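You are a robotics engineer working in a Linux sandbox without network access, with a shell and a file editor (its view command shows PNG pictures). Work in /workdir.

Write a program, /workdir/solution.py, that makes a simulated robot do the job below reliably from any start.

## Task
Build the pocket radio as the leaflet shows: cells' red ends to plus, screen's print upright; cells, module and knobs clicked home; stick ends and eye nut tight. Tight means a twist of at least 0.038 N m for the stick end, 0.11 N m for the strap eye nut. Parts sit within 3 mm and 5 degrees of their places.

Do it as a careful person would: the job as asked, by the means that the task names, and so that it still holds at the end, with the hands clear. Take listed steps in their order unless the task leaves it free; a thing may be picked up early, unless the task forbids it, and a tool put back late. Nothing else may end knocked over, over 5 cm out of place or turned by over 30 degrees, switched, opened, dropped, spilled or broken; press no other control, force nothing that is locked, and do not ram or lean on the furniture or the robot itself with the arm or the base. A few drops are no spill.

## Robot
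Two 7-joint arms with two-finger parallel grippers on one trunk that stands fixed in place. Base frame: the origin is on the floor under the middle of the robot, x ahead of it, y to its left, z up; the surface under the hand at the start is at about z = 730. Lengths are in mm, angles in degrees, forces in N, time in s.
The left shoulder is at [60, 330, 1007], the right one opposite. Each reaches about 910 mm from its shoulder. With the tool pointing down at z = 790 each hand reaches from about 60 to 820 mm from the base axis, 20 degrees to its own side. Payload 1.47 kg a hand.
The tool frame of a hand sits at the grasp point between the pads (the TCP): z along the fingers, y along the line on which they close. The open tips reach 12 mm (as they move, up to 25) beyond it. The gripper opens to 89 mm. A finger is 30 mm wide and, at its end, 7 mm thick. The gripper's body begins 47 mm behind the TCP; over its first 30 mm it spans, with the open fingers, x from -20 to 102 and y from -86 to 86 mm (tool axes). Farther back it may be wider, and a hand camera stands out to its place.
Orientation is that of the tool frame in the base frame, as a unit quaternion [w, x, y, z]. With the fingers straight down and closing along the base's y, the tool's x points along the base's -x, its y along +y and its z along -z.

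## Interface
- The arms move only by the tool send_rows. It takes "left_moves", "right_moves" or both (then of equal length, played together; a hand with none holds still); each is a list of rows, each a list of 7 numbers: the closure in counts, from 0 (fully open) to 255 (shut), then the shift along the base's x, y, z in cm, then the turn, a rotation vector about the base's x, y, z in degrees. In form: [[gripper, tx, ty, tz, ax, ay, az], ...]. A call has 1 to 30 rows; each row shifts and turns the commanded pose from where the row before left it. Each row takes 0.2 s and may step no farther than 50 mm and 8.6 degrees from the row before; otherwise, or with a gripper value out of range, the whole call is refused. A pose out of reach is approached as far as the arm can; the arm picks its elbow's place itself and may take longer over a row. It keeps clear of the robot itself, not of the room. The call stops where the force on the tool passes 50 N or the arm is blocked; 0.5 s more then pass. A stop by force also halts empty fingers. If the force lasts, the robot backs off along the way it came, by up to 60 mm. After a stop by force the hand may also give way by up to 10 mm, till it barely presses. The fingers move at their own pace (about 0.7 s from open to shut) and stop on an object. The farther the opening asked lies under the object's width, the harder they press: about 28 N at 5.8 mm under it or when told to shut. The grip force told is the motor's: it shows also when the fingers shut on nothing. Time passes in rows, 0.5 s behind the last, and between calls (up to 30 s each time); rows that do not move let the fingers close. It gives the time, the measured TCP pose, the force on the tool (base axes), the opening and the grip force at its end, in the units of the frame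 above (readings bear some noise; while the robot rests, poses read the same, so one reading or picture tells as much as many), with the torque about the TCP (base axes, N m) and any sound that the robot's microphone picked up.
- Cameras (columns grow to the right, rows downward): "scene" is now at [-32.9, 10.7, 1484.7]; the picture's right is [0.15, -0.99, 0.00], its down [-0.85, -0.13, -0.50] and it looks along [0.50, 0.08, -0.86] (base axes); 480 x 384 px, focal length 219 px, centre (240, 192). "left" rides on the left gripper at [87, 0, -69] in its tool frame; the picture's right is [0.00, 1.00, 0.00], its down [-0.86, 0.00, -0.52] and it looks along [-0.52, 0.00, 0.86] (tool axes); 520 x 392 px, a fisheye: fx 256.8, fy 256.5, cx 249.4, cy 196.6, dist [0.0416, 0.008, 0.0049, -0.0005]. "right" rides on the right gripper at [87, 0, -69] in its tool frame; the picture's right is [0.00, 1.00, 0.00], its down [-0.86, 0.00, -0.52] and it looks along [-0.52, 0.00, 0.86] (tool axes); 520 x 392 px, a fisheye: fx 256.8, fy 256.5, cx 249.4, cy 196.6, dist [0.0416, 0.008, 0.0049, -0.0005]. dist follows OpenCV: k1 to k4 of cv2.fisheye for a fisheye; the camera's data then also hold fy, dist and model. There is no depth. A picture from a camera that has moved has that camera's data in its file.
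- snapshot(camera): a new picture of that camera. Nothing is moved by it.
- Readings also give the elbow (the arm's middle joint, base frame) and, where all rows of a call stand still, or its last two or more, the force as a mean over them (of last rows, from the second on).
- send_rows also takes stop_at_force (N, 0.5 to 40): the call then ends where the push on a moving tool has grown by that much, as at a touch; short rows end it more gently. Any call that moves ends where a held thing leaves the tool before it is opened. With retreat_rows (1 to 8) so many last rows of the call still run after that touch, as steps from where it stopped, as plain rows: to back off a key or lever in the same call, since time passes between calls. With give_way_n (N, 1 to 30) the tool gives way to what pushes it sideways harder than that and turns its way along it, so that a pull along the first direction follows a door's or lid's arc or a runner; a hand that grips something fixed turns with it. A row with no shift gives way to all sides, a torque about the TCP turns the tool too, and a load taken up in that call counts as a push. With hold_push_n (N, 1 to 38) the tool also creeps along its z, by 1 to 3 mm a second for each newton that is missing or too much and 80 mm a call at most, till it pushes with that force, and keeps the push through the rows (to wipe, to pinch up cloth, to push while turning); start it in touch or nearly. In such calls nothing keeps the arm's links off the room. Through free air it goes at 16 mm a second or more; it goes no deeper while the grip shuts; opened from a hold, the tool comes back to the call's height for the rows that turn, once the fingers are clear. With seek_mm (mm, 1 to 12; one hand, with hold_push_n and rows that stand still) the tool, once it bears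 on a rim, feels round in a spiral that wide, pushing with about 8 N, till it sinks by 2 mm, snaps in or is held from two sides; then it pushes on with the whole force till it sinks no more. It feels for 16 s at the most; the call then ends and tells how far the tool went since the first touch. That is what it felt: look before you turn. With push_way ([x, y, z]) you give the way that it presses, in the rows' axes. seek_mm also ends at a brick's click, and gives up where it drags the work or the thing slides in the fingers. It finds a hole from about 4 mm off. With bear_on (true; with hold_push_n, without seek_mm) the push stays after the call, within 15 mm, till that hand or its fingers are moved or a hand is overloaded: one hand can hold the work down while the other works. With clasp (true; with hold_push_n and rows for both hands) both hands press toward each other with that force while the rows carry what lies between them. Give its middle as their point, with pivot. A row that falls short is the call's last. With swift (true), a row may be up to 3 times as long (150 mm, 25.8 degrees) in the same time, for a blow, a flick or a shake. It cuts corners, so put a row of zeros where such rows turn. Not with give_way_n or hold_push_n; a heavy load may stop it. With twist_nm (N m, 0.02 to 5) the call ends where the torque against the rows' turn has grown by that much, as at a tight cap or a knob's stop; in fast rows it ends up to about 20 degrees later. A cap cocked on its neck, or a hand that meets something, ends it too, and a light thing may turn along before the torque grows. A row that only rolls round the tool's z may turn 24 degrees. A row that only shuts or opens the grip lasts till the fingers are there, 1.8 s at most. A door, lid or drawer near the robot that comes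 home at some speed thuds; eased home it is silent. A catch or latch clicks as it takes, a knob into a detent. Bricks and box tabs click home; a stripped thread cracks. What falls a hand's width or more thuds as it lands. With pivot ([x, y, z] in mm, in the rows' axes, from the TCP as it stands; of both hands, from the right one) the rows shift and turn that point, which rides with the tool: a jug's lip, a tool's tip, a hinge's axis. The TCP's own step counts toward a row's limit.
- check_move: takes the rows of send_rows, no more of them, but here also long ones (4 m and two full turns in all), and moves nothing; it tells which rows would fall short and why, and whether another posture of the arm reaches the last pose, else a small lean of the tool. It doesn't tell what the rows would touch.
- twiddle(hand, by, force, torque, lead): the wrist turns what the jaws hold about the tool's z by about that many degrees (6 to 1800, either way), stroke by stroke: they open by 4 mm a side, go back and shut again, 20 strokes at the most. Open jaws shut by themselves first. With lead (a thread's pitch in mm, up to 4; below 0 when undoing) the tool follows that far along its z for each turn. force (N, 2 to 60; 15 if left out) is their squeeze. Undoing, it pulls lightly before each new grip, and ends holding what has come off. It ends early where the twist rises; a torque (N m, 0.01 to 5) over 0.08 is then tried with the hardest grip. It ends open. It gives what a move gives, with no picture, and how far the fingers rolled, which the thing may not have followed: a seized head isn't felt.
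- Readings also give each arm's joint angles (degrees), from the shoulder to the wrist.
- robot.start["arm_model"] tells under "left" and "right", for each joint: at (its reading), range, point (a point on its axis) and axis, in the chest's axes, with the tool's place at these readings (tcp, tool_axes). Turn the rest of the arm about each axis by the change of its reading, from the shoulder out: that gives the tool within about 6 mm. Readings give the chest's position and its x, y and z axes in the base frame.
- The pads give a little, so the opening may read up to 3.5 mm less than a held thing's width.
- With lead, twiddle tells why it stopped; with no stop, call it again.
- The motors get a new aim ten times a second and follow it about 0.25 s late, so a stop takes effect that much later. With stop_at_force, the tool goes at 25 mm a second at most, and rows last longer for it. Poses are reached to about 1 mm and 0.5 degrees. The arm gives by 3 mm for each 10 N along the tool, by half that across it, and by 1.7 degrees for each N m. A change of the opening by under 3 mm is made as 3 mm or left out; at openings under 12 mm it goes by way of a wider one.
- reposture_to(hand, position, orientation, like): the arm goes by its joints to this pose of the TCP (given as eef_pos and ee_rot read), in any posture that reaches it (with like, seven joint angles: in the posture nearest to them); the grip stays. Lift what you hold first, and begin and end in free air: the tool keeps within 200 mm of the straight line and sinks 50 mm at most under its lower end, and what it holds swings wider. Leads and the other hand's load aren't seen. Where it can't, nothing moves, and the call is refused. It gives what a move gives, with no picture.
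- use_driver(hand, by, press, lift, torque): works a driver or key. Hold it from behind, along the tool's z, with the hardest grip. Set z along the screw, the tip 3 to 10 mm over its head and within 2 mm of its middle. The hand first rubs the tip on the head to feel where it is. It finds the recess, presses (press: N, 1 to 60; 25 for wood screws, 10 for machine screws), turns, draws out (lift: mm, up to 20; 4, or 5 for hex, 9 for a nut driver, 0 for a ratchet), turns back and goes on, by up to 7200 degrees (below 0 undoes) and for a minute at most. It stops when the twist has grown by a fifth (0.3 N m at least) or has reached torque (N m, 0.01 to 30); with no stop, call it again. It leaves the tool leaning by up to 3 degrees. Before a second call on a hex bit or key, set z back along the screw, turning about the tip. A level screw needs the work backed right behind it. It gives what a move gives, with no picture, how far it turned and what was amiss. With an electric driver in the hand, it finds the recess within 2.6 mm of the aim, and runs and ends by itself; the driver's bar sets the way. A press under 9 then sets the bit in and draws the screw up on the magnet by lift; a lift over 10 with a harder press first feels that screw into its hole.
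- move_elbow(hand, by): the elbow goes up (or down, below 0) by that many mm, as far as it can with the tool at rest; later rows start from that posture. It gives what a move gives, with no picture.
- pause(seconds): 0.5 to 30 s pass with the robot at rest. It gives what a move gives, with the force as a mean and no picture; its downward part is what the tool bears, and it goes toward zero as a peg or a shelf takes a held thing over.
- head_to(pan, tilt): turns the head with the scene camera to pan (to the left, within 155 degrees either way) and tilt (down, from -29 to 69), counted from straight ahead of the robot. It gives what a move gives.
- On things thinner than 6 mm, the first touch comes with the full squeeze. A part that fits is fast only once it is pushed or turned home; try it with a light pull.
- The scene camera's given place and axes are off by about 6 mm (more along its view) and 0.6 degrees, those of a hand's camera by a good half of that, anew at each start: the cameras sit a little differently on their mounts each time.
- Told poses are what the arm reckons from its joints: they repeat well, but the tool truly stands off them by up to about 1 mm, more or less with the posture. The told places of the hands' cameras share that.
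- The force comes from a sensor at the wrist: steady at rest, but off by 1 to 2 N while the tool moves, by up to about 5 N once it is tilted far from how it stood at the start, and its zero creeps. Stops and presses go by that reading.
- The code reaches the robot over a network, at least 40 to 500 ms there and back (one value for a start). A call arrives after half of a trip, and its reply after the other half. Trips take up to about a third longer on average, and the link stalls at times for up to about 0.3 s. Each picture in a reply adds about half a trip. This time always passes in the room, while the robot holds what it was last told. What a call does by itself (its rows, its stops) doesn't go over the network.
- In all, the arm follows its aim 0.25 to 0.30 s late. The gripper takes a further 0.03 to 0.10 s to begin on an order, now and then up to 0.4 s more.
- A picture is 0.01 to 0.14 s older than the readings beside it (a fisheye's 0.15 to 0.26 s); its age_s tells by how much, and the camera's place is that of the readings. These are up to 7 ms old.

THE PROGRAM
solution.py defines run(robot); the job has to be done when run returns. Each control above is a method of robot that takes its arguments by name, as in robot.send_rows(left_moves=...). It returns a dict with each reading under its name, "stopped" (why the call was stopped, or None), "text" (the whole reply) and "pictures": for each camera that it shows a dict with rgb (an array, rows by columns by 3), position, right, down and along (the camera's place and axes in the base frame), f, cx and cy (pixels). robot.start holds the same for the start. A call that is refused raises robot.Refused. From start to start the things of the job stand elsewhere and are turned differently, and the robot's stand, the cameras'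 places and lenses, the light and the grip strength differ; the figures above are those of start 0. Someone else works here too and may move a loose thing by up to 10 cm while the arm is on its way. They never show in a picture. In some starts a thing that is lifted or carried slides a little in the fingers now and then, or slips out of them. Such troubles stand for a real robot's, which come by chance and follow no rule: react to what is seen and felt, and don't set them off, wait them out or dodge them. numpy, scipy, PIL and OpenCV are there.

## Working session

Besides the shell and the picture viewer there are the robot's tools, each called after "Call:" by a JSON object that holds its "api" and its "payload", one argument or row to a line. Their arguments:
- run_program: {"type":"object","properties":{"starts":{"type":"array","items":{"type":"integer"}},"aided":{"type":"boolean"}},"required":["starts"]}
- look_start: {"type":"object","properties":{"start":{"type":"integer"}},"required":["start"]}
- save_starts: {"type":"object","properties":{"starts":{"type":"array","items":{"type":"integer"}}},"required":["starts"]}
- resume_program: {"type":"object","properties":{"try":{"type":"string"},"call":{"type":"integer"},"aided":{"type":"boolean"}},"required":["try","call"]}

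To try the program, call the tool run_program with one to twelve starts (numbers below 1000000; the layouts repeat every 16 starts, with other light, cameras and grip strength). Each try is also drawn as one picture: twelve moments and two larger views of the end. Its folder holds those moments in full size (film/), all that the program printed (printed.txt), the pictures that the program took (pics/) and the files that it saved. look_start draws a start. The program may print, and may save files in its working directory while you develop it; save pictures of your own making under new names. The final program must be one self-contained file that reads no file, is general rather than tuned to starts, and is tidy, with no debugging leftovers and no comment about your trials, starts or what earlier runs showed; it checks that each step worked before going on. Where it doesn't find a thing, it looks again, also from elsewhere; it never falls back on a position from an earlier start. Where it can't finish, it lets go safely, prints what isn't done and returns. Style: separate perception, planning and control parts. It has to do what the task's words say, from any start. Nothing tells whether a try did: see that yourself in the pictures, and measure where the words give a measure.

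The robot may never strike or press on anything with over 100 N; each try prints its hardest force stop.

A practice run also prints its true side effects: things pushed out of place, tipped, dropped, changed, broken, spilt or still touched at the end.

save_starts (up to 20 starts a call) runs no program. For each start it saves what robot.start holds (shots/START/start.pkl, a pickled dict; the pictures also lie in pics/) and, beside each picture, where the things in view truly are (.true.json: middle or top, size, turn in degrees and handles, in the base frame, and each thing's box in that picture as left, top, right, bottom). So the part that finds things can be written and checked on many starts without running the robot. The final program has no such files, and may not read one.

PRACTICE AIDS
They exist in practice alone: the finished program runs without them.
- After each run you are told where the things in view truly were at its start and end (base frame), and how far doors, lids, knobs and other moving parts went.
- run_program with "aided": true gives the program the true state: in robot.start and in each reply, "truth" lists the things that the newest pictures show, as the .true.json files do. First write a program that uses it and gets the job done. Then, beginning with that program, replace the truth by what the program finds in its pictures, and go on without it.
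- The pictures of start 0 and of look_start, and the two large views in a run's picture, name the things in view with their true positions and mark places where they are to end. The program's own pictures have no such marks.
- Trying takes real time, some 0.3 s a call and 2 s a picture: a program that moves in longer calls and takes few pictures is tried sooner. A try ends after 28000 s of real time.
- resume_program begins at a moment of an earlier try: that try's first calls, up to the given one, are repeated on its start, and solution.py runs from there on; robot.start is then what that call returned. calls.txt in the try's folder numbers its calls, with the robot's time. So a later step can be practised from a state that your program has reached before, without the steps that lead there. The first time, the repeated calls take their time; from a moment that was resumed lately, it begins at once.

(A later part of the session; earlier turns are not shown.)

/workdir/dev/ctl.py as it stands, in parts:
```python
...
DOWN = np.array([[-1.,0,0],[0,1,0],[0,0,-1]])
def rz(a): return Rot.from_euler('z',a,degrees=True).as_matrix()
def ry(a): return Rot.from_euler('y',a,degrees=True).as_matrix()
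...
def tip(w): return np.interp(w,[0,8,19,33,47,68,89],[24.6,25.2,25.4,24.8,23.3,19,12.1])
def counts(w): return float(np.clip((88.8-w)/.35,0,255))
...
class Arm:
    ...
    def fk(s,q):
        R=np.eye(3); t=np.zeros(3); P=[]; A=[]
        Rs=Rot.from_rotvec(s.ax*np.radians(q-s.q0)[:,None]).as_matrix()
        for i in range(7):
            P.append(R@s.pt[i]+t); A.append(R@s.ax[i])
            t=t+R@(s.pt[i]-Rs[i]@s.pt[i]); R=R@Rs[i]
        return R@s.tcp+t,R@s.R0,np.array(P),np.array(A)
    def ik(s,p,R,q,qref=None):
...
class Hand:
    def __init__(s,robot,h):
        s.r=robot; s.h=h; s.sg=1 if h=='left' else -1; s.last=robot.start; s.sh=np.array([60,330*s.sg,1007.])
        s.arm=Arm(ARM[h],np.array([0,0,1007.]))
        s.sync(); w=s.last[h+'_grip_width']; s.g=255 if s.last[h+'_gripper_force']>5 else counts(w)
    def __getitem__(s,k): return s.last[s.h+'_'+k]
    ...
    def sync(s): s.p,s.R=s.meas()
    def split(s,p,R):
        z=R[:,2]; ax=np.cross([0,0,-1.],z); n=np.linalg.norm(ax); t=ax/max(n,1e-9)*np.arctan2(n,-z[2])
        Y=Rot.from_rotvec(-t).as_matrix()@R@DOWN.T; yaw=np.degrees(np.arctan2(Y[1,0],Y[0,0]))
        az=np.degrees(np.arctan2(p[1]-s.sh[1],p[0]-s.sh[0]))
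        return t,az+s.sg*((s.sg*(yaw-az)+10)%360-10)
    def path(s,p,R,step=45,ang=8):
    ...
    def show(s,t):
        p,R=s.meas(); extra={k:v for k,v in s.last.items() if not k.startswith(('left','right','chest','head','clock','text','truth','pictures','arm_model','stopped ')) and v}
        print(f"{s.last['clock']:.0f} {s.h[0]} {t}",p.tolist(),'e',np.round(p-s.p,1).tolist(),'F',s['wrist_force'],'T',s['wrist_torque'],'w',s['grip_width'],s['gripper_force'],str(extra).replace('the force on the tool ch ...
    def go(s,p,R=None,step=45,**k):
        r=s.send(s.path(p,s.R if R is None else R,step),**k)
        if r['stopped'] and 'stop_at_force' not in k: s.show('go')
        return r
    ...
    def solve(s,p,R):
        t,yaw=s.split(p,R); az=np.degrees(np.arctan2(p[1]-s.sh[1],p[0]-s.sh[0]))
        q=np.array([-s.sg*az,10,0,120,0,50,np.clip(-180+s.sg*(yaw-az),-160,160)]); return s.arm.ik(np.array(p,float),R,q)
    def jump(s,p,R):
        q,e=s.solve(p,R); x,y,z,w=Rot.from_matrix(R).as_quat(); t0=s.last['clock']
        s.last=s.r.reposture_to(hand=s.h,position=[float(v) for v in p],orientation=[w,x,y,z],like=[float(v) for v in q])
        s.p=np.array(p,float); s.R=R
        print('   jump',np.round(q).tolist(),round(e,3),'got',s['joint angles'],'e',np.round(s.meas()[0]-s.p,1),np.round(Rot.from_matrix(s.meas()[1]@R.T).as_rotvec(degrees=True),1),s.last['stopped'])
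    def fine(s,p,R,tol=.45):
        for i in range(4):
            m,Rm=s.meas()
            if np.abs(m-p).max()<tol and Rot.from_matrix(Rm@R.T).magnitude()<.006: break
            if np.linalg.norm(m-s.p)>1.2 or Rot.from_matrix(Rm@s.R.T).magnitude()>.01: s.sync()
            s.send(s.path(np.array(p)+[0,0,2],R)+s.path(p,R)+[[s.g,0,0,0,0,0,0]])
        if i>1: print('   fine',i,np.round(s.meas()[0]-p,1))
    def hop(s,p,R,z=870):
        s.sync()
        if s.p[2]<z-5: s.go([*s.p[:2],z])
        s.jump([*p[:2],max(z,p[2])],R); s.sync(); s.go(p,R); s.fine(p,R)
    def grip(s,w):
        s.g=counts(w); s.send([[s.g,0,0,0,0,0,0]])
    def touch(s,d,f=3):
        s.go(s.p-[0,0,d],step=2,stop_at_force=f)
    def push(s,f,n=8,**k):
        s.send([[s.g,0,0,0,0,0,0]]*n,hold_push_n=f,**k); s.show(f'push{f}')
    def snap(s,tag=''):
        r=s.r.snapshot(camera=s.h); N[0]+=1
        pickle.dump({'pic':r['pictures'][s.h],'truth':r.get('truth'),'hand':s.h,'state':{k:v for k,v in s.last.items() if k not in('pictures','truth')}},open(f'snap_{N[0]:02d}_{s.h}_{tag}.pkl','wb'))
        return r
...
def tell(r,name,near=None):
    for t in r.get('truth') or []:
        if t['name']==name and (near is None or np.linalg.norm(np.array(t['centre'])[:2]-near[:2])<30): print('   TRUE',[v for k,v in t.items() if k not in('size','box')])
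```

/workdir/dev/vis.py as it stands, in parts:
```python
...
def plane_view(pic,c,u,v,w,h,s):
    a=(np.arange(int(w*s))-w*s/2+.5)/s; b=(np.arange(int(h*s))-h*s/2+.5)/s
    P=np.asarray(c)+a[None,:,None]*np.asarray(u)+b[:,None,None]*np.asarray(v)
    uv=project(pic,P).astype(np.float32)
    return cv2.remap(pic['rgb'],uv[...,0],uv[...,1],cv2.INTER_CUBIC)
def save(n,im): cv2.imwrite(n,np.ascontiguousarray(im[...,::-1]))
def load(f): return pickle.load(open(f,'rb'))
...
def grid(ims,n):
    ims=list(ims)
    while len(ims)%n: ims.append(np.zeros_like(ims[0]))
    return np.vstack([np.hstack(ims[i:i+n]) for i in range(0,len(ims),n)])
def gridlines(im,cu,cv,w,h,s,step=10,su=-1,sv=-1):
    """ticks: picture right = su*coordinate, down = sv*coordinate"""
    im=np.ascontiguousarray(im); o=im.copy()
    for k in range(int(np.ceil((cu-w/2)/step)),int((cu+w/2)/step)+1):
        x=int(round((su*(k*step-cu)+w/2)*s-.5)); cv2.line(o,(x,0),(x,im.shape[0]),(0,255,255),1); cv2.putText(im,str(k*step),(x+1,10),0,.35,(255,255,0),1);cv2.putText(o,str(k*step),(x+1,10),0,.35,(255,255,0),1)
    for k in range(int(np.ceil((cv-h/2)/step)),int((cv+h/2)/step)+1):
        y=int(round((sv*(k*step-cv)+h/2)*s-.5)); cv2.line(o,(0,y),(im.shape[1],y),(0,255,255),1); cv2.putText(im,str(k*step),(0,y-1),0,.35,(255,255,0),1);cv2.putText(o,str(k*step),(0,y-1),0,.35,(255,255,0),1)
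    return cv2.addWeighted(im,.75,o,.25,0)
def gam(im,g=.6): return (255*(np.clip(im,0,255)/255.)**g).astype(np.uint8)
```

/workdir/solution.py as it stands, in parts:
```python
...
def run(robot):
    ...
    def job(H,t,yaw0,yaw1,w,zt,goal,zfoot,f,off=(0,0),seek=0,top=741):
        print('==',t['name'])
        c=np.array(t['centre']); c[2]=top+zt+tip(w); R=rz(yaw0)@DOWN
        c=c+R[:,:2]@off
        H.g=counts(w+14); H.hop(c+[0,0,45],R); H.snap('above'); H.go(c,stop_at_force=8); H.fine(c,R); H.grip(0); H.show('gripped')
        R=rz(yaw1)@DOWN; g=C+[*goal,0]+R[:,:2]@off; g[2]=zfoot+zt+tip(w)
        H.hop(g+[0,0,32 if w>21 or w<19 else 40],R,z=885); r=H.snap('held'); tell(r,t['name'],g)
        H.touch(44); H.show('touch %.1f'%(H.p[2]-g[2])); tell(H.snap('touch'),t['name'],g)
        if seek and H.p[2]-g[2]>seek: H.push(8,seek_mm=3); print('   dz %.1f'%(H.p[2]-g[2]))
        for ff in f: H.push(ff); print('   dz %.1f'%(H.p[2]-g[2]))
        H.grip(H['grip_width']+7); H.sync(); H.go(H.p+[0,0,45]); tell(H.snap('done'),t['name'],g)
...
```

```bash
cd /workdir && cat runs/007_start0/printed.txt | awk '!/jump/ || ++n<9' | cut -c1-420
```

```text
   jump [-24.0, -34.0, 0.0, 151.0, 0.0, 64.0, -84.0] 0.0 got [-23.1, -34.3, -0.8, 150.6, -0.5, 63.8, -83.4] e [-0.2 -0.1 -0.4] [0.  0.  0.1] None
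   jump [-24.0, -34.0, -0.0, 151.0, -0.0, 64.0, -84.0] 0.0 got [-23.0, -34.5, -1.0, 150.7, -0.4, 63.7, -83.6] e [-0.7  0.  -0.2] [ 0.1 -0.2 -0.1] None
   jump [38.0, -2.0, -0.0, 131.0, -0.0, 51.0, -142.0] 0.0 got [34.5, -1.7, 4.1, 130.6, 0.0, 51.3, -141.4] e [-0.4  1.1  0.2] [-0.2  0.   0. ] None
   jump [43.0, -9.0, -12.0, 141.0, 71.0, 42.0, 67.0] 0.0 got [37.6, -8.4, -6.5, 140.8, 71.3, 42.8, 67.1] e [ 0.1 -0.2  0.5] [ 0.2 -0.  -0.1] None
   fine 3 [ 0.   0.3 -0.7]
26 r go [382.1, -58.2, 897.2] e [0.0, 0.0, 0.0] F [0.4, 0.3, -1.8] T [-0.02, 0.05, -0.03] w 20.4 0.1 {'stopped': 'stopped in row 12 (right hand): the force on the tool passed its limit at 52 N (the readings are from after the stop) (hand on the other arm); the commanded pose is now the measured one', 'stops so far': '1, the hardest at 52 N'}
   jump [-24.0, -34.0, -0.0, 151.0, -0.0, 64.0, -84.0] 0.0 got [-22.9, -34.6, -1.0, 150.7, -0.5, 63.6, -83.4] e [ 0.  -0.1  0.2] [ 0.  -0.3  0. ] None
   fine 3 [-0.4  0.3  0. ]
   jump [24.0, -25.0, 0.0, 153.0, -0.0, 52.0, -156.0] 0.0 got [26.3, -25.1, -2.2, 152.9, -1.0, 52.1, -155.0] e [ 0.4 -0.1 -0.3] [-0.2 -0.1  0. ] None
   fine 3 [-0.5  0.4  0.5]
== lithium cell
   jump [32.0, -35.0, 0.0, 165.0, 0.0, 50.0, -83.0] 0.0 got [32.4, -34.5, -0.4, 164.7, -0.5, 49.8, -82.7] e [-0.1 -0.2 -0.2] [ 0.1 -0.2 -0.1] None
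   fine 3 [0.  0.6 0.1]
   fine 3 [0.2 0.4 0.7]
64 l gripped [285.0, 190.3, 769.6] e [0.0, 0.3, -0.3] F [-0.2, 0.1, 0.2] T [0.0, -0.02, 0.0] w 18.1 27.9 {'stops so far': '1, the hardest at 52 N'}
   jump [38.0, -1.0, 0.0, 132.0, -0.0, 49.0, -52.0] 0.0 got [35.6, -0.6, 2.4, 132.0, 0.3, 48.6, -52.2] e [-0.2 -0.3  0. ] [-0.1  0.2 -0.2] None
   fine 3 [-0.2  0.6 -0.2]
   TRUE ['lithium cell', [401.0, 63.0, 787.0], -90.0, 8, [777.0, 798.0]]
77 l touch 6.2 [401.2, 63.1, 781.1] e [0.0, 0.0, 0.0] F [-0.5, 0.4, -0.9] T [-0.05, -0.06, -0.01] w 18.1 27.9 {'stopped': "stopped in row 15 (left hand): TOUCH", 'stops so far': '1, the hardest at 52 N'}
   TRUE ['lithium cell', [401.0, 63.0, 761.0], -90.0, 8, [751.0, 772.0]]
80 l push12 [401.8, 62.8, 774.4] e [0.0, 0.0, 0.0] F [-4.6, 2.6, 10.8] T [-0.06, 0.01, -0.02] w 18.1 28.4 {'heard': 'snap', 'stops so far': '1, the hardest at 52 N'}
   dz -0.5
82 l push22 [401.9, 62.6, 774.3] e [0.0, 0.0, 0.0] F [-8.7, 5.8, 21.9] T [-0.01, 0.09, -0.02] w 18.1 27.6 {'stops so far': '1, the hardest at 52 N'}
   dz -0.6
   TRUE ['lithium cell', [401.0, 62.0, 755.0], -90.0, 8, [745.0, 766.0]]
== lithium cell
   fine 3 [0.  0.6 0.2]
   fine 3 [0.5 0.  0.5]
105 l gripped [270.4, 264.0, 770.4] e [0.4, 0.0, 0.5] F [-0.2, 0.0, -0.1] T [0.03, -0.02, 0.01] w 18.1 27.9 {'stops so far': '1, the hardest at 52 N'}
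   fine 3 [-0.5  0.2 -0.5]
   TRUE ['lithium cell', [400.0, -11.0, 786.0], -90.0, 9, [775.0, 797.0]]
119 l touch 13.4 [400.8, -12.6, 788.3] e [0.0, 0.0, 0.0] F [-0.3, 0.2, 0.2] T [0.0, -0.03, 0.01] w 18.1 27.7 {'stopped': "stopped in row 11 (left hand): TOUCH", 'stops so far': '1, the hardest at 52 N'}
   TRUE ['lithium cell', [401.0, -12.0, 768.0], -90.0, 9, [757.0, 779.0]]
123 l push8 [401.8, -13.3, 780.2] e [0.0, 0.0, 0.0] F [-0.2, 0.0, -0.2] T [-0.05, -0.06, 0.02] w 18.1 27.3 {'stopped': 'stopped in row 8 (left hand): it sank and bears again, or is held from two sides; the commanded pose is now the measured one', 'the left tool went since the first touch': [0.8, -0.6, -7.8], 'stops so far': '1, the hardest at 52 N'}
   dz 5.3
126 l push12 [401.7, -13.5, 775.5] e [0.0, 0.0, 0.0] F [-5.0, 5.1, 13.4] T [-0.08, 0.07, -0.04] w 18.1 28.2 {'heard': 'snap', 'stops so far': '1, the hardest at 52 N'}
   dz 0.6
128 l push22 [401.7, -13.7, 775.1] e [0.0, 0.0, 0.0] F [-7.3, 7.4, 20.7] T [0.09, 0.12, -0.03] w 18.1 28.0 {'stops so far': '1, the hardest at 52 N'}
   dz 0.2
   TRUE ['lithium cell', [401.0, -13.0, 755.0], -89.0, 10, [744.0, 766.0]]
   fine 3 [ 0.2  0.3 -0.1]
== link module
   fine 3 [-0.3 -0.7  0.1]
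   fine 3 [-0.3 -0.7  0.5]
158 r gripped [436.7, -137.7, 778.7] e [-0.3, -0.7, 0.5] F [0.1, -0.3, 0.2] T [0.06, 0.0, -0.01] w 23.9 27.9 {'stops so far': '1, the hardest at 52 N'}
   fine 3 [0.4 0.1 0.3]
   TRUE ['link module', [480.0, 25.0, 789.0], -90.0, 0, [776.0, 802.0]]
173 r touch 3.4 [478.7, 25.6, 784.6] e [0.0, 0.0, 0.0] F [0.0, 0.0, -0.1] T [0.02, 0.02, -0.01] w 23.9 28.0 {'stopped': "stopped in row 16 (right hand): TOUCH", 'stops so far': '1, the hardest at 52 N'}
   TRUE ['link module', [480.0, 25.0, 760.0], -90.0, 0, [747.0, 773.0]]
184 r push8 [476.8, 22.9, 783.1] e [0.0, 0.0, 0.0] F [-0.2, -0.1, 1.5] T [0.0, -0.01, -0.01] w 23.9 27.9 {'stopped': 'stopped in row 8 (right hand): it sank and bears again, or is held from two sides; the commanded pose is now the measured one', 'the right tool went since the first touch': [-1.7, -2.7, 0.3], 'stops so far': '1, the hardest at 52 N'}
   dz 1.9
186 r push20 [478.1, 24.5, 781.3] e [0.0, 0.0, 0.0] F [-6.3, -5.0, 19.9] T [-0.22, 0.27, 0.02] w 23.9 27.8 {'heard': 'snap', 'stops so far': '1, the hardest at 52 N'}
   dz 0.1
   TRUE ['link module', [479.0, 25.0, 757.0], -90.0, 0, [744.0, 770.0]]
== screen board
200 r gripped [455.5, -260.3, 769.8] e [0.3, -0.1, -0.1] F [-0.1, 0.0, 0.1] T [0.01, -0.01, -0.01] w 20.8 27.9 {'stops so far': '1, the hardest at 52 N'}
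   TRUE ['screen board', [431.0, 25.0, 812.0], -90.0, 0, [798.0, 825.0]]
213 r touch 0.3 [430.7, 5.6, 788.2] e [0.0, 0.0, 0.0] F [-0.4, -0.5, 0.7] T [0.09, -0.03, 0.01] w 20.8 27.8 {'stopped': "stopped in row 22 (right hand): TOUCH", 'stops so far': '1, the hardest at 52 N'}
   TRUE ['screen board', [431.0, 25.0, 772.0], -90.0, 0, [759.0, 785.0]]
215 r push4 [431.1, 5.7, 787.9] e [0.0, 0.0, 0.0] F [-0.9, -1.2, 3.7] T [0.2, 0.0, 0.03] w 20.8 27.9 {'stops so far': '1, the hardest at 52 N'}
   dz 0.0
   TRUE ['screen board', [431.0, 25.0, 772.0], -90.0, 0, [759.0, 785.0]]
== throttle gimbal
   fine 3 [ 0.3 -0.7  0.3]
235 r gripped [338.8, -176.3, 782.6] e [-0.2, -0.3, 0.2] F [-0.1, -0.2, 0.0] T [0.04, -0.01, 0.0] w 0.0 22.2 {'stops so far': '1, the hardest at 52 N'}
   fine 3 [-0.5 -0.1 -0.4]
250 r touch -12.0 [471.9, 69.7, 773.5] e [-0.1, 0.4, 0.1] F [-0.2, -0.2, 0.0] T [0.05, -0.03, 0.01] w 0.0 22.3 {'stops so far': '1, the hardest at 52 N'}
252 r push5 [472.4, 69.7, 768.2] e [0.0, 0.0, 0.0] F [-2.2, -1.8, 5.5] T [-0.02, 0.0, 0.0] w 0.0 22.0 {'stops so far': '1, the hardest at 52 N'}
   dz -17.2
== pitch gimbal
265 r gripped [513.9, -118.7, 782.4] e [-0.1, 0.3, -0.0] F [-0.3, -0.2, -0.1] T [0.06, -0.06, 0.0] w 46.0 27.2 {'stops so far': '1, the hardest at 52 N'}
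   TRUE ['pitch gimbal', [472.0, -19.0, 801.0], 0.0, 0, [776.0, 825.0]]
276 r touch 0.1 [472.2, -18.9, 785.5] e [0.0, 0.0, 0.0] F [0.0, -0.2, 0.1] T [0.05, -0.01, 0.0] w 46.0 27.2 {'stopped': "stopped in row 18 (right hand): TOUCH", 'stops so far': '1, the hardest at 52 N'}
   TRUE ['pitch gimbal', [472.0, -19.0, 769.0], 0.0, 0, [744.0, 793.0]]
279 r push5 [472.6, -18.5, 785.3] e [0.0, 0.0, 0.0] F [-1.5, -1.1, 3.9] T [0.02, 0.1, 0.01] w 46.0 27.6 {'stops so far': '1, the hardest at 52 N'}
   dz -0.1
   TRUE ['pitch gimbal', [472.0, -19.0, 768.0], 0.0, 0, [744.0, 793.0]]
   fine 3 [0.4 0.4 0.5]
== radio face shell
   fine 3 [-0.4 -0.1  0. ]
   fine 3 [-0.1 -0.2  0.1]
314 l gripped [414.7, 333.0, 796.8] e [-0.1, -0.2, 0.2] F [-0.4, 0.3, 0.0] T [-0.04, -0.11, 0.02] w 30.0 27.9 {'stops so far': '1, the hardest at 52 N'}
   fine 3 [0.8 0.2 0. ]
   TRUE ['radio face shell', [443.0, 26.0, 798.0], -90.0, 0, [779.0, 817.0]]
330 l touch 2.2 [468.0, 25.1, 804.8] e [0.0, 0.0, 0.0] F [-0.4, 0.3, 0.2] T [-0.04, -0.09, 0.02] w 30.0 27.7 {'stopped': "stopped in row 17 (left hand): TOUCH", 'stops so far': '1, the hardest at 52 N'}
   TRUE ['radio face shell', [444.0, 26.0, 768.0], -90.0, 0, [749.0, 787.0]]
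332 l push6 [468.2, 25.0, 804.8] e [0.0, 0.0, 0.0] F [-0.4, 0.4, 5.0] T [0.04, 0.02, 0.0] w 30.0 27.8 {'stops so far': '1, the hardest at 52 N'}
   dz 2.2
334 l push12 [468.3, 24.8, 804.7] e [0.0, 0.0, 0.0] F [-3.1, 2.5, 12.4] T [0.1, 0.16, 0.04] w 30.0 27.3 {'stops so far': '1, the hardest at 52 N'}
   dz 2.1
   TRUE ['radio face shell', [444.0, 26.0, 768.0], -90.0, 0, [749.0, 787.0]]
```

```bash
cd /workdir
cat >> dev/vis.py <<'EOF'
from scipy.spatial.transform import Rotation as Rot
def calib(d,he=None):
    """picture with the camera placed from the told TCP and the start-0 mount"""
    he=np.load('dev/he0.npy') if he is None else he
    pic=dict(d['pic']); h=d.get('hand') or ('right' if np.linalg.norm(np.array(d['state']['right_eef_pos'])-pic['position'])<115 and np.linalg.norm(np.array(d['state']['right_eef_pos'])-pic['position'])>107 else 'left')
    x=he[:6] if h=='right' else he[6:]
    Rc=np.array([pic['right'],pic['down'],pic['along']]).T; R=Rc@Rot.from_euler('xyz',[-31.11,0,90],degrees=True).as_matrix().T
    p=np.array(d['state'][h+'_eef_pos']); pic['position']=p+R@(np.array([87.,0,-69])+x[:3]); pic['right'],pic['down'],pic['along']=(Rc@Rot.from_rotvec(np.radians(x[3:])).as_matrix()).T
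    pic['tcp']=p; pic['R']=R
    return pic
EOF
ls runs/007_start0/*.pkl | xargs -n1 basename | tr '\n' ' '; python3 -c "
import sys; sys.path.insert(0,'dev')
from vis import *
fs=sorted(glob.glob('runs/007_start0/snap*'))
p=calib(load(fs[0]))
print(p['position'])
a=gridlines(gam(plane_view(p,[400,-60+10.2+6,900],[-1,0,0],[0,0,-1],90,90,7)),0,0,90,90,7,5)
held=[gam(load(f)['pic']['rgb'],.7) for f in fs if 'held' in f]
save('pics/a.png',a)
save('pics/b.png',grid([held[i] for i in (1,2,3,5,6)]+[gam(load(f)['pic']['rgb'],.7) for f in fs if '_all' in f],3))
"
```

```text
snap_01_left_fingerside.pkl snap_02_left_fingerfront.pkl snap_03_left_above.pkl snap_04_left_held.pkl snap_05_left_touch.pkl snap_06_left_done.pkl snap_07_left_above.pkl snap_08_left_held.pkl snap_09_left_touch.pkl snap_10_left_done.pkl snap_11_right_above.pkl snap_12_right_held.pkl snap_13_right_touch.pkl snap_14_right_done.pkl snap_15_right_above.pkl snap_16_right_held.pkl snap_17_right_touch.pkl snap_18_right_done.pkl snap_19_right_above.pkl snap_20_right_held.pkl snap_21_right_touch.pkl snap_22_right_done.pkl snap_23_right_above.pkl snap_24_right_held.pkl snap_25_right_touch.pkl snap_26_right_done.pkl snap_27_right_all.pkl snap_28_left_above.pkl snap_29_left_held.pkl snap_30_left_touch.pkl snap_31_left_done.pkl [402.51445705 109.73583109 931.04586083]
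```

View /workdir/pics/a.png

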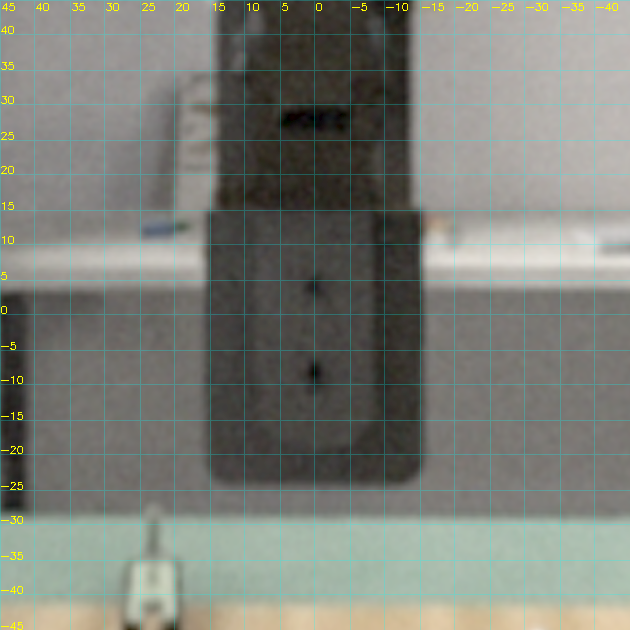

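View /workdir/pics/b.png

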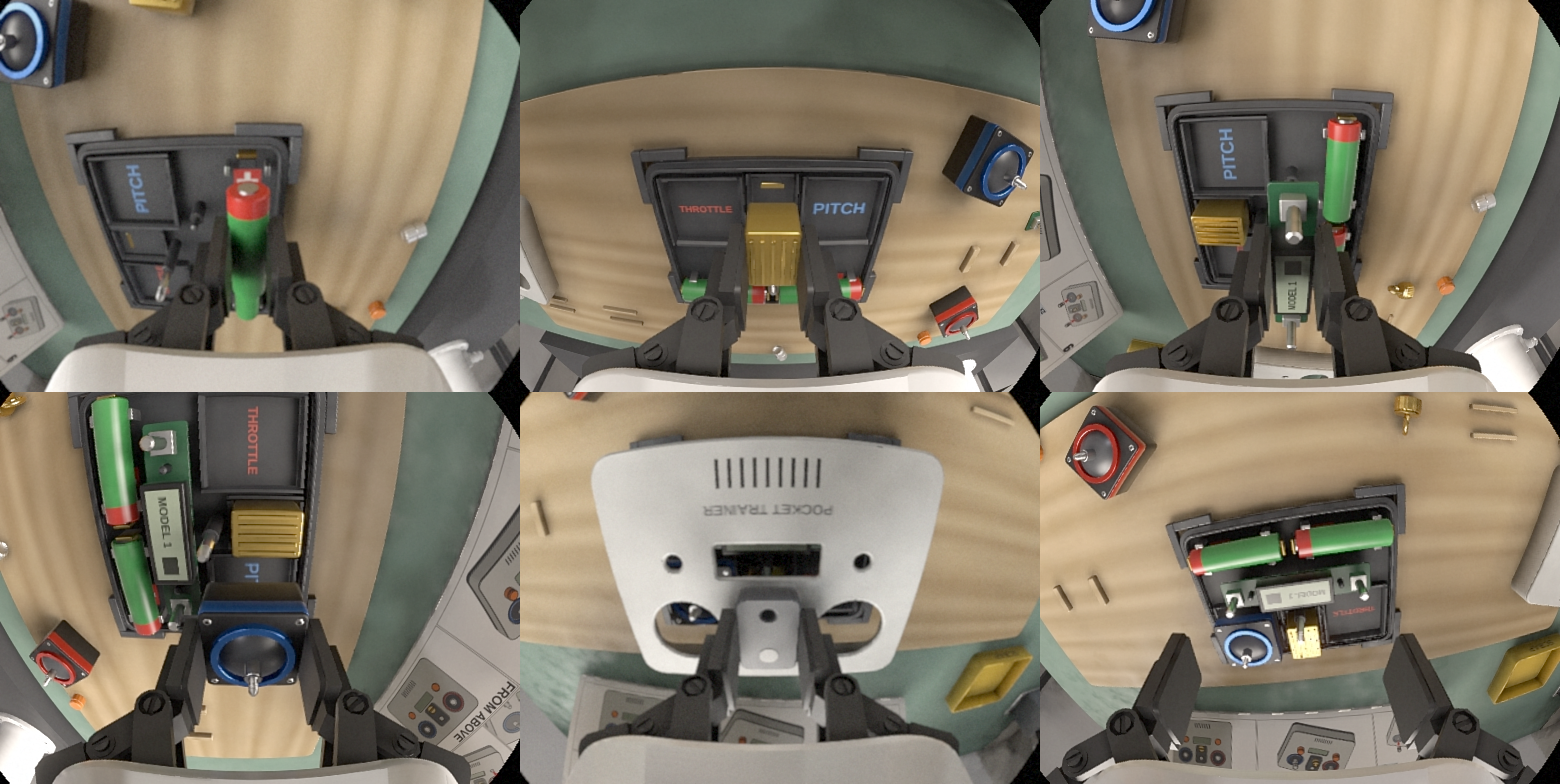

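```bash
cd /workdir
python3 - <<'EOF'
import sys; sys.path.insert(0,'dev')
from ctl import *
class Fake: start=pickle.load(open('shots/0/start.pkl','rb'))
H=Hand(Fake,'left')
for spot in ((330,130),(430,130),(530,130),(450,200),(650,150)):
  print(spot)
  for yaw in (60,90,120,150,180):
    R=rz(yaw)@ry(68)@DOWN; p=np.array([*spot,770.])
    az=np.degrees(np.arctan2(p[1]-330,p[0]-60))
    q,e=H.solve(p,rz(yaw)@DOWN)
    q0=q.copy()
    for t in (20,40,55,68): q,e=H.arm.ik(p,rz(yaw)@ry(t)@DOWN,q,np.r_[q[:2],0,q[3:]])
    _,_,P,A=H.arm.fk(q)
    print('  yaw',yaw,'q',np.round(q).astype(int).tolist(),'e %.3f'%e,'elbow',np.round(P[3]).tolist(),'wrist',np.round(P[5]).tolist())
EOF
```

```text
(330, 130)
  yaw 60 q [4, 29, -1, 135, 58, 76, -166] e 0.000 elbow [246.0, 318.0, 1239.0] wrist [414.0, 314.0, 931.0]
  yaw 90 q [6, 20, -6, 154, 88, 70, -172] e 0.028 elbow [208.0, 319.0, 1265.0] wrist [322.0, 330.0, 932.0]
  yaw 120 q [34, 14, -23, 171, 131, 75, -172] e 0.132 elbow [171.0, 281.0, 1279.0] wrist [229.0, 303.0, 933.0]
  yaw 150 q [100, 80, -30, 168, 33, -92, 66] e 0.073 elbow [35.0, 33.0, 1013.0] wrist [156.0, 311.0, 834.0]
  yaw 180 q [55, 16, 15, 164, -110, 72, 172] e 0.107 elbow [124.0, 215.0, 1274.0] wrist [130.0, 132.0, 933.0]
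(430, 130)
  yaw 60 q [-3, 39, 4, 115, 53, 80, -156] e 0.000 elbow [286.0, 336.0, 1201.0] wrist [505.0, 321.0, 927.0]
  yaw 90 q [-1, 28, 1, 137, 83, 68, -164] e 0.000 elbow [244.0, 333.0, 1241.0] wrist [409.0, 331.0, 930.0]
  yaw 120 q [13, 20, -6, 154, 125, 66, -172] e 0.021 elbow [207.0, 302.0, 1264.0] wrist [322.0, 299.0, 932.0]
  yaw 150 q [23, 56, 3, 155, -4, -92, -5] e 0.161 elbow [311.0, 222.0, 1125.0] wrist [202.0, 253.0, 793.0]
  yaw 180 q [41, 19, 8, 155, -130, 66, 172] e 0.031 elbow [167.0, 229.0, 1266.0] wrist [230.0, 138.0, 932.0]
(530, 130)
  yaw 60 q [-6, 53, 8, 90, 48, 86, -145] e 0.000 elbow [324.0, 350.0, 1143.0] wrist [595.0, 330.0, 920.0]
  yaw 90 q [-8, 39, 9, 117, 76, 66, -153] e 0.000 elbow [282.0, 355.0, 1203.0] wrist [495.0, 333.0, 925.0]
  yaw 120 q [-63, 81, 55, 140, -39, -20, -65] e 0.000 elbow [231.0, 573.0, 1025.0] wrist [350.0, 304.0, 832.0]
  yaw 150 q [13, 53, 4, 142, -12, -81, -6] e 0.000 elbow [317.0, 265.0, 1143.0] wrist [303.0, 251.0, 792.0]
  yaw 180 q [60, 54, -17, 139, 41, -67, 19] e 0.000 elbow [208.0, 107.0, 1137.0] wrist [274.0, 155.0, 796.0]
(450, 200)
  yaw 60 q [-11, 42, 4, 109, 46, 85, -156] e 0.000 elbow [292.0, 371.0, 1189.0] wrist [525.0, 391.0, 927.0]
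  yaw 90 q [-13, 31, 2, 132, 72, 72, -161] e 0.000 elbow [250.0, 372.0, 1232.0] wrist [426.0, 402.0, 929.0]
  yaw 120 q [-5, 22, -3, 150, 109, 66, -171] e 0.000 elbow [216.0, 346.0, 1260.0] wrist [340.0, 368.0, 932.0]
  yaw 150 q [-7, 57, 10, 156, -25, -92, -23] e 0.027 elbow [333.0, 354.0, 1124.0] wrist [214.0, 302.0, 798.0]
  yaw 180 q [50, 55, -9, 155, 37, -86, 26] e 0.000 elbow [240.0, 129.0, 1131.0] wrist [196.0, 233.0, 799.0]
(650, 150)
  yaw 60 q [-8, 91, 27, 22, 30, 105, -120] e 0.005 elbow [353.0, 347.0, 956.0] wrist [699.0, 368.0, 899.0]
  yaw 90 q [-14, 55, 15, 88, 64, 67, -137] e 0.000 elbow [325.0, 381.0, 1133.0] wrist [598.0, 358.0, 914.0]
  yaw 120 q [-57, 86, 67, 119, 0, -2, -97] e 0.000 elbow [259.0, 551.0, 1007.0] wrist [472.0, 307.0, 871.0]
  yaw 150 q [-2, 56, 11, 121, -23, -62, -8] e 0.000 elbow [332.0, 328.0, 1127.0] wrist [422.0, 270.0, 793.0]
  yaw 180 q [42, 57, -15, 120, 30, -59, 10] e 0.000 elbow [272.0, 156.0, 1123.0] wrist [393.0, 163.0, 793.0]
```

```bash
cd /workdir && python3 - <<'EOF'
s=open('dev/ctl.py').read()
s=s.replace("'arm_model','stopped '))","'arm_model','stopped ','stops so'))").replace("        print('   jump'","        if np.abs(np.array(s['joint angles'])-q).max()>15: print('   jump'").replace("tol=.45","tol=.6")
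open('dev/ctl.py','w').write(s)
EOF
cat dev/ctl.py > solution.py; cat >> solution.py <<'EOF'
def run(robot):
    L=Hand(robot,'left'); C=np.array([443.5,25.5,0]); H=L
    def tw(**k):
        H.last=robot.twiddle(hand=H.h,**k); H.sync(); H.show(f'twiddle {k}'); H.g=counts(H['grip_width'])
        print([l for l in H.last['text'].split('\n') if not l.startswith(('left_','right','chest','head','clock'))])
    def stand(name,c,a,w,length,spot):
        u=rz(a)@[1,0,0.]; R=rz(a+180)@ry(-15)@DOWN
        hole=np.array(c)-u*length/2; hole[2]=741+w/2
        corners=np.array([[10,0,20.3],[-10,0,20.3]])@R.T
        p=hole+u*(1.5+5-(corners@u).min()); p[2]=741+1+5-corners[:,2].min()
        H.g=counts(w+14); H.hop(p+[0,0,35],R); H.snap(name+'above'); H.go(p,stop_at_force=6); H.fine(p,R); H.grip(0); H.show('gripped')
        off=R.T@(hole-p); print('hole in tool',off)
        H.go(p+[0,0,40]); H.snap(name+'held')
        R=rz(45)@ry(68)@DOWN; p=np.array([*spot,741.])-R@off
        H.hop(p+[0,0,14],R,z=850); H.touch(18,2); H.show('down %.1f'%(H.p[2]-p[2])); tell(H.snap(name+'down'),name,np.array(spot))
        H.grip(w+12); H.sync(); H.go(H.p-R[:,2]*30+[0,0,15]); tell(H.snap(name+'stood'),name,np.array(spot))
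    def take(name,c,w,zt,yaw):
        R=rz(yaw)@DOWN; p=np.array([*c,741+zt+tip(w)]); H.g=counts(w+14); H.hop(p+[0,0,30],R); r=H.snap(name+'up')
        t=[t for t in r['truth'] if t['name']==name and np.hypot(*(np.array(t['centre'][:2])-c))<30][0]; p[:2]=t['centre'][:2]
        H.go(p+[0,0,30]); H.go(p,stop_at_force=6); H.fine(p,R); H.grip(0); H.show('gripped')
    def put(name,goal,zfoot,w,zt,yaw,high):
        R=rz(yaw)@DOWN; g=C+[*goal,zfoot+zt+tip(w)]
        H.hop(g+[0,0,high],R,z=880); tell(H.snap(name+'over'),name,g); H.touch(high+4,2); H.show('touch %.1f'%(H.p[2]-g[2])); tell(H.snap(name+'touch'),name,g)
        return g
    def leave(name,g):
        H.grip(30); H.sync(); H.go(H.p+[0,0,35]); tell(H.snap(name+'done'),name,g)
    n='strap eye nut'
    stand(n,[327,114,749],-14,17,24,(420,165)); take(n,(420,165),17,2.5,60); g=put(n,(11,0),787,17,2.5,60,16)
    tw(by=720,force=15,lead=0.8,torque=0.15); tell(H.snap('tw'),n,g)
    tw(by=1800,force=15,lead=0.8,torque=0.15); leave(n,g)
    n='trim knob'
    take(n,(271,117),16,2.5,60); g=put(n,(-12,46),779,16,2.5,60,14)
    for f in (6,12,20): H.push(f); print('  dz %.1f'%(H.p[2]-g[2]))
    leave(n,g)
    n='stick end'
    stand(n,[273,16,747],21,13,18,(420,165)); take(n,(420,165),13,5,60); g=put(n,(29.5,-44),783,13,5,60,18)
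    tw(by=720,force=15,lead=0.7,torque=0.055); tell(H.snap('tw'),n,g)
    tw(by=1800,force=15,lead=0.7,torque=0.055); leave(n,g)
EOF
```

```text
(no output)
```

Call:
{"api": "resume_program", "payload": {
  "try": "007_start0",
  "call": 221,
  "aided": true
}}

```text
start 0: the program crashed; ended at 349 s after 10 calls; force stops 1, the hardest at 52 N; side effects: rd eye is still touched; picture: runs/008_start0/film.png
truly, at the start (base frame, mm): screen board middle [458.0, -280.0, 754.0], turned 98.0 degrees; throttle gimbal middle [339.0, -176.0, 765.0], turned 37.0 degrees; pitch gimbal middle [514.0, -119.0, 765.0], turned -16.0 degrees; radio face shell middle [438.0, 327.0, 760.0], turned 75.0 degrees; lithium cell middle [285.0, 190.0, 750.0], turned -115.0 degrees; lithium cell middle [270.0, 264.0, 750.0], turned 158.0 degrees; link module middle [437.0, -137.0, 754.0], turned -14.0 degrees; stick end middle [319.0, 385.0, 736.0], turned -107.0 degrees; trim knob middle [271.0, 117.0, 747.0], turned 38.0 degrees; stick end middle [273.0, 16.0, 747.0], turned 111.0 degrees; trim knob middle [275.0, -168.0, 747.0], turned 173.0 degrees; strap eye nut middle [327.0, 114.0, 749.0], turned -104.0 degrees; radio leaflet middle [730.0, -17.0, 863.0], turned -96.0 degrees; radio back shell middle [443.0, 25.0, 768.0], turned -90.0 degrees; radio building board middle [408.0, 25.0, 739.0], turned -90.0 degrees; scrap tray middle [638.0, 340.0, 742.0], turned -90.0 degrees
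truly, at the end (base frame, mm): screen board middle [431.0, 25.0, 772.0], turned -90.0 degrees; throttle gimbal middle [308.0, -82.0, 765.0], turned 33.0 degrees; pitch gimbal middle [473.0, -19.0, 768.0], turned 0.0 degrees; radio face shell middle [444.0, 26.0, 768.0], turned -90.0 degrees; stick end middle [319.0, 385.0, 736.0], turned -107.0 degrees; trim knob middle [271.0, 117.0, 747.0], turned 38.0 degrees; stick end middle [273.0, 16.0, 747.0], turned 110.0 degrees; trim knob middle [275.0, -168.0, 747.0], turned 173.0 degrees; strap eye nut middle [327.0, 115.0, 829.0], turned -103.0 degrees; radio building board middle [408.0, 25.0, 739.0], turned -90.0 degrees; radio back shell middle [443.0, 25.0, 768.0], turned -90.0 degrees; scrap tray middle [638.0, 340.0, 742.0], turned -90.0 degrees; radio leaflet middle [730.0, -17.0, 863.0], turned -96.0 degrees
347 l gripped [336.1, 111.6, 769.6] e [-0.0, -0.1, 0.4] F [-0.1, 0.4, 0.1] T [-0.06, -0.01, 0.03] w 16.0 28.0 
hole in tool [-1.55858195e+01  6.63426464e-15  2.45675092e+01]
Traceback (most recent call last):
  File "solution.py", line 134, in run
    stand(n,[327,114,749],-14,17,24,(420,165)); take(n,(420,165),17,2.5,60); g=put(n,(11,0),787,17,2.5,60,16)
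    ~~~~~^^^^^^^^^^^^^^^^^^^^^^^^^^^^^^^^^^^^^
  File "solution.py", line 121, in stand
    H.hop(p+[0,0,14],R,z=850); H.touch(18,2); H.show('down %.1f'%(H.p[2]-p[2])); tell(H.snap(name+'down'),name,np.array(spot))
    ~~~~~^^^^^^^^^^^^^^^^^^^^
  File "solution.py", line 92, in hop
    s.jump([*p[:2],max(z,p[2])],R); s.sync(); s.go(p,R); s.fine(p,R)
    ~~~~~~^^^^^^^^^^^^^^^^^^^^^^^^
  File "solution.py", line 79, in jump
    s.last=s.r.reposture_to(hand=s.h,position=[float(v) for v in p],orientation=[w,x,y,z],like=[float(v) for v in q])
           ~~~~~~~~~~~~~~~~^^^^^^^^^^^^^^^^^^^^^^^^^^^^^^^^^^^^^^^^^^^^^^^^^^^^^^^^^^^^^^^^^^^^^^^^^^^^^^^^^^^^^^^^^^
Refused: it found no way there; nothing moved
```

```bash
cd /workdir && ls runs; cat runs/008*/printed.txt | cut -c1-520
```

```text
002_start1
003_start0
004_start0
005_start0
006_start0
007_start0
008_start0
347 l gripped [336.1, 111.6, 769.6] e [-0.0, -0.1, 0.4] F [-0.1, 0.4, 0.1] T [-0.06, -0.01, 0.03] w 16.0 28.0 
hole in tool [-1.55858195e+01  6.63426464e-15  2.45675092e+01]
Traceback (most recent call last):
  File "solution.py", line 134, in run
    stand(n,[327,114,749],-14,17,24,(420,165)); take(n,(420,165),17,2.5,60); g=put(n,(11,0),787,17,2.5,60,16)
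    ~~~~~^^^^^^^^^^^^^^^^^^^^^^^^^^^^^^^^^^^^^
  File "solution.py", line 121, in stand
    H.hop(p+[0,0,14],R,z=850); H.touch(18,2); H.show('down %.1f'%(H.p[2]-p[2])); tell(H.snap(name+'down'),name,np.array(spot))
    ~~~~~^^^^^^^^^^^^^^^^^^^^
  File "solution.py", line 92, in hop
    s.jump([*p[:2],max(z,p[2])],R); s.sync(); s.go(p,R); s.fine(p,R)
    ~~~~~~^^^^^^^^^^^^^^^^^^^^^^^^
  File "solution.py", line 79, in jump
    s.last=s.r.reposture_to(hand=s.h,position=[float(v) for v in p],orientation=[w,x,y,z],like=[float(v) for v in q])
           ~~~~~~~~~~~~~~~~^^^^^^^^^^^^^^^^^^^^^^^^^^^^^^^^^^^^^^^^^^^^^^^^^^^^^^^^^^^^^^^^^^^^^^^^^^^^^^^^^^^^^^^^^^
Refused: it found no way there; nothing moved
```

```bash
cd /workdir && python3 - <<'EOF'
import sys; sys.path.insert(0,'dev')
from ctl import *
class Fake: start=pickle.load(open('shots/0/start.pkl','rb'))
H=Hand(Fake,'left')
q0,e=H.solve(np.array([336,111,850.]),rz(166)@ry(-15)@DOWN); print(np.round(q0),e)
R=rz(45)@ry(68)@DOWN; p=np.array([430,175,850.])
q,e=H.solve(p,R); print(np.round(q),e)
for f in np.linspace(0,1,7): print(np.round(H.arm.fk(q0+(q-q0)*f)[0]))
EOF
cat runs/008_start0/calls.txt | tail -12; head -24 runs/007_start0/calls.txt | tr '\n' ';'
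```

```text
[ 37.  -1.  -2. 138.   6.  58.  17.] 8.706504559562799e-16
[ -10.   35.    9.  106.   37.   96. -151.] 5.93666912535748e-16
[336. 111. 850.]
[347. 125. 842.]
[357. 136. 836.]
[370. 143. 834.]
[385. 151. 835.]
[405. 160. 841.]
[430. 175. 850.]
219 335.9 s send_rows
220 336.8 s send_rows
221 336.9 s snapshot
222 337.9 s send_rows
223 342.0 s reposture_to
224 343.1 s send_rows
225 343.2 s snapshot
226 345.4 s send_rows
227 346.7 s send_rows
228 347.6 s send_rows
229 347.7 s snapshot
230 348.7 s send_rows
1 2.4 s reposture_to;2 3.4 s send_rows;3 5.8 s reposture_to;4 6.7 s send_rows;5 8.8 s reposture_to;6 9.8 s send_rows;7 11.1 s send_rows;8 12.6 s send_rows;9 16.4 s reposture_to;10 17.3 s send_rows;11 18.6 s send_rows;12 19.9 s send_rows;13 21.2 s send_rows;14 22.5 s send_rows;15 22.7 s snapshot;16 26.1 s send_rows;17 26.2 s snapshot;18 28.3 s reposture_to;19 29.2 s send_rows;20 30.5 s send_rows;21 31.9 s send_rows;22 33.1 s send_rows;23 34.5 s send_rows;24 39.7 s reposture_to;
```

```bash
cd /workdir && python3 - <<'EOF'
s=open('dev/ctl.py').read()
s=s.replace("        s.jump([*p[:2],max(z,p[2])],R); s.sync(); s.go(p,R); s.fine(p,R)","""        for up in (0,30,70,None):
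            if up is None: s.go([*p[:2],max(z,p[2])],R); print('   by rows',s['joint angles']); break
            try: s.jump([*p[:2],max(z,p[2])+up],R); break
            except s.r.Refused as e: print('   refused',up,e)
        s.sync(); s.go(p,R); s.fine(p,R)""")
old=open('dev/ctl.py').read()
sol=open('solution.py').read().replace(old,s)
open('dev/ctl.py','w').write(s); open('solution.py','w').write(sol)
EOF
```

```text
(no output)
```

Call:
{"api": "resume_program", "payload": {
  "try": "007_start0",
  "call": 221,
  "aided": true
}}

```text
start 0: the program ran to its end; ended at 621 s after 134 calls; force stops 0; side effects: none; picture: runs/009_start0/film.png
truly, at the start (base frame, mm): screen board middle [458.0, -280.0, 754.0], turned 98.0 degrees; throttle gimbal middle [339.0, -176.0, 765.0], turned 37.0 degrees; pitch gimbal middle [514.0, -119.0, 765.0], turned -16.0 degrees; radio face shell middle [438.0, 327.0, 760.0], turned 75.0 degrees; lithium cell middle [285.0, 190.0, 750.0], turned -115.0 degrees; lithium cell middle [270.0, 264.0, 750.0], turned 158.0 degrees; link module middle [437.0, -137.0, 754.0], turned -14.0 degrees; stick end middle [319.0, 385.0, 736.0], turned -107.0 degrees; trim knob middle [271.0, 117.0, 747.0], turned 38.0 degrees; stick end middle [273.0, 16.0, 747.0], turned 111.0 degrees; trim knob middle [275.0, -168.0, 747.0], turned 173.0 degrees; strap eye nut middle [327.0, 114.0, 749.0], turned -104.0 degrees; radio leaflet middle [730.0, -17.0, 863.0], turned -96.0 degrees; radio back shell middle [443.0, 25.0, 768.0], turned -90.0 degrees; radio building board middle [408.0, 25.0, 739.0], turned -90.0 degrees; scrap tray middle [638.0, 340.0, 742.0], turned -90.0 degrees
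truly, at the end (base frame, mm): screen board middle [431.0, 26.0, 772.0], turned -90.0 degrees; throttle gimbal middle [308.0, -82.0, 765.0], turned 33.0 degrees; pitch gimbal middle [471.0, -19.0, 768.0], turned 0.0 degrees; radio face shell middle [443.0, 26.0, 768.0], turned -90.0 degrees; trim knob middle [435.0, 58.0, 783.0], turned 17.0 degrees; stick end middle [471.0, -19.0, 794.0], turned 43.0 degrees; trim knob middle [275.0, -168.0, 747.0], turned 173.0 degrees; radio back shell middle [443.0, 25.0, 768.0], turned -90.0 degrees; radio building board middle [408.0, 25.0, 739.0], turned -90.0 degrees; radio leaflet middle [730.0, -17.0, 863.0], turned -96.0 degrees; scrap tray middle [638.0, 340.0, 742.0], turned -90.0 degrees
38.0, 1, [789.0, 802.0]]
445 l push6 [432.3, 71.1, 816.8] e [0.0, 0.0, 0.0] F [-0.7, 0.8, 5.4] T [-0.03, -0.07, 0.02] w 16.0 28.2 
  dz 10.0
447 l push12 [432.9, 70.3, 816.6] e [0.0, 0.0, 0.0] F [-1.5, 1.4, 12.2] T [-0.01, -0.1, 0.04] w 16.0 27.6 
  dz 9.8
449 l push20 [434.3, 69.5, 816.7] e [0.0, 0.0, 0.0] F [-3.2, 2.0, 18.9] T [0.04, -0.22, 0.03] w 16.0 28.8 
  dz 9.9
   TRUE ['trim knob', [435.0, 57.0, 783.0], 17.0, 90, [774.0, 793.0]]
   fine 3 [ 0.8 -1.1  1. ]
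   fine 2 [ 0.4 -0.2  0.2]
470 l gripped [285.5, 19.3, 769.4] e [0.9, -1.1, 0.2] F [0.3, -0.8, 3.0] T [-0.06, -0.05, 0.04] w 12.4 28.3 
hole in tool [-1.50681814e+01  1.00000138e-15  2.64993609e+01]
   refused 0 it found no way there; nothing moved
   refused 30 it found no way there; nothing moved
   refused 70 it found no way there; nothing moved
   by rows [7.0, 36.1, -10.9, 103.5, 43.8, 102.6, -156.6]
   fine 3 [ 0.8 -0.2 -0.1]
487 l down 1.5 [433.8, 178.5, 766.4] e [0.0, 0.0, 0.0] F [0.0, -0.1, 1.6] T [0.09, -0.08, 0.04] w 12.4 27.6 {'stopped': "stopped in row 8 (left hand): TOUCH"}
   TRUE ['stick end', [420.0, 165.0, 750.0], 33.0, 7, [741.0, 760.0]]
   TRUE ['stick end', [420.0, 166.0, 750.0], 36.0, 0, [741.0, 759.0]]
   fine 2 [-0.5  0.3 -0.4]
   fine 3 [-0.1 -0.1  1. ]
506 l gripped [419.9, 165.9, 772.3] e [-0.1, -0.1, 1.0] F [0.1, 0.4, 0.5] T [-0.06, 0.02, 0.02] w 12.4 27.9 
   TRUE ['stick end', [473.0, -18.0, 809.0], 36.0, 0, [800.0, 818.0]]
516 l touch 5.7 [472.7, -18.8, 819.0] e [0.0, 0.0, 0.0] F [-0.2, 0.4, 1.1] T [-0.06, -0.04, 0.03] w 12.4 27.3 {'stopped': "stopped in row 8 (left hand): TOUCH"}
   TRUE ['stick end', [473.0, -19.0, 797.0], 36.0, 0, [788.0, 806.0]]
563 l twiddle {'by': 720, 'force': 15, 'lead': 0.7, 'torque': 0.055} [471.3, -18.0, 818.7] e [0.0, 0.0, 0.0] F [0.0, 0.3, 0.4] T [-0.03, 0.01, 0.02] w 19.1 0.0 {'fingers rolled': 720.0, 'strokes': 6}
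['stops so far: 1, the hardest at 52 N', 'fingers rolled: 720.0', 'strokes: 6']
   TRUE ['stick end', [472.0, -18.0, 795.0], 36.0, 0, [786.0, 804.0]]
619 l twiddle {'by': 1800, 'force': 15, 'lead': 0.7, 'torque': 0.055} [471.0, -19.6, 818.8] e [0.0, 0.0, 0.0] F [0.3, 0.4, 0.7] T [-0.05, 0.05, 0.01] w 19.1 0.1 {'stopped': 'the twist at the wrist rose to the torque asked for', 'fingers rolled': 701.0, 'strokes': 7}
['stops so far: 1, the hardest at 52 N', 'fingers rolled: 701.0', 'strokes: 7', 'stopped: the twist at the wrist rose to the torque asked for']
   TRUE ['stick end', [471.0, -19.0, 794.0], 43.0, 0, [785.0, 803.0]]
```

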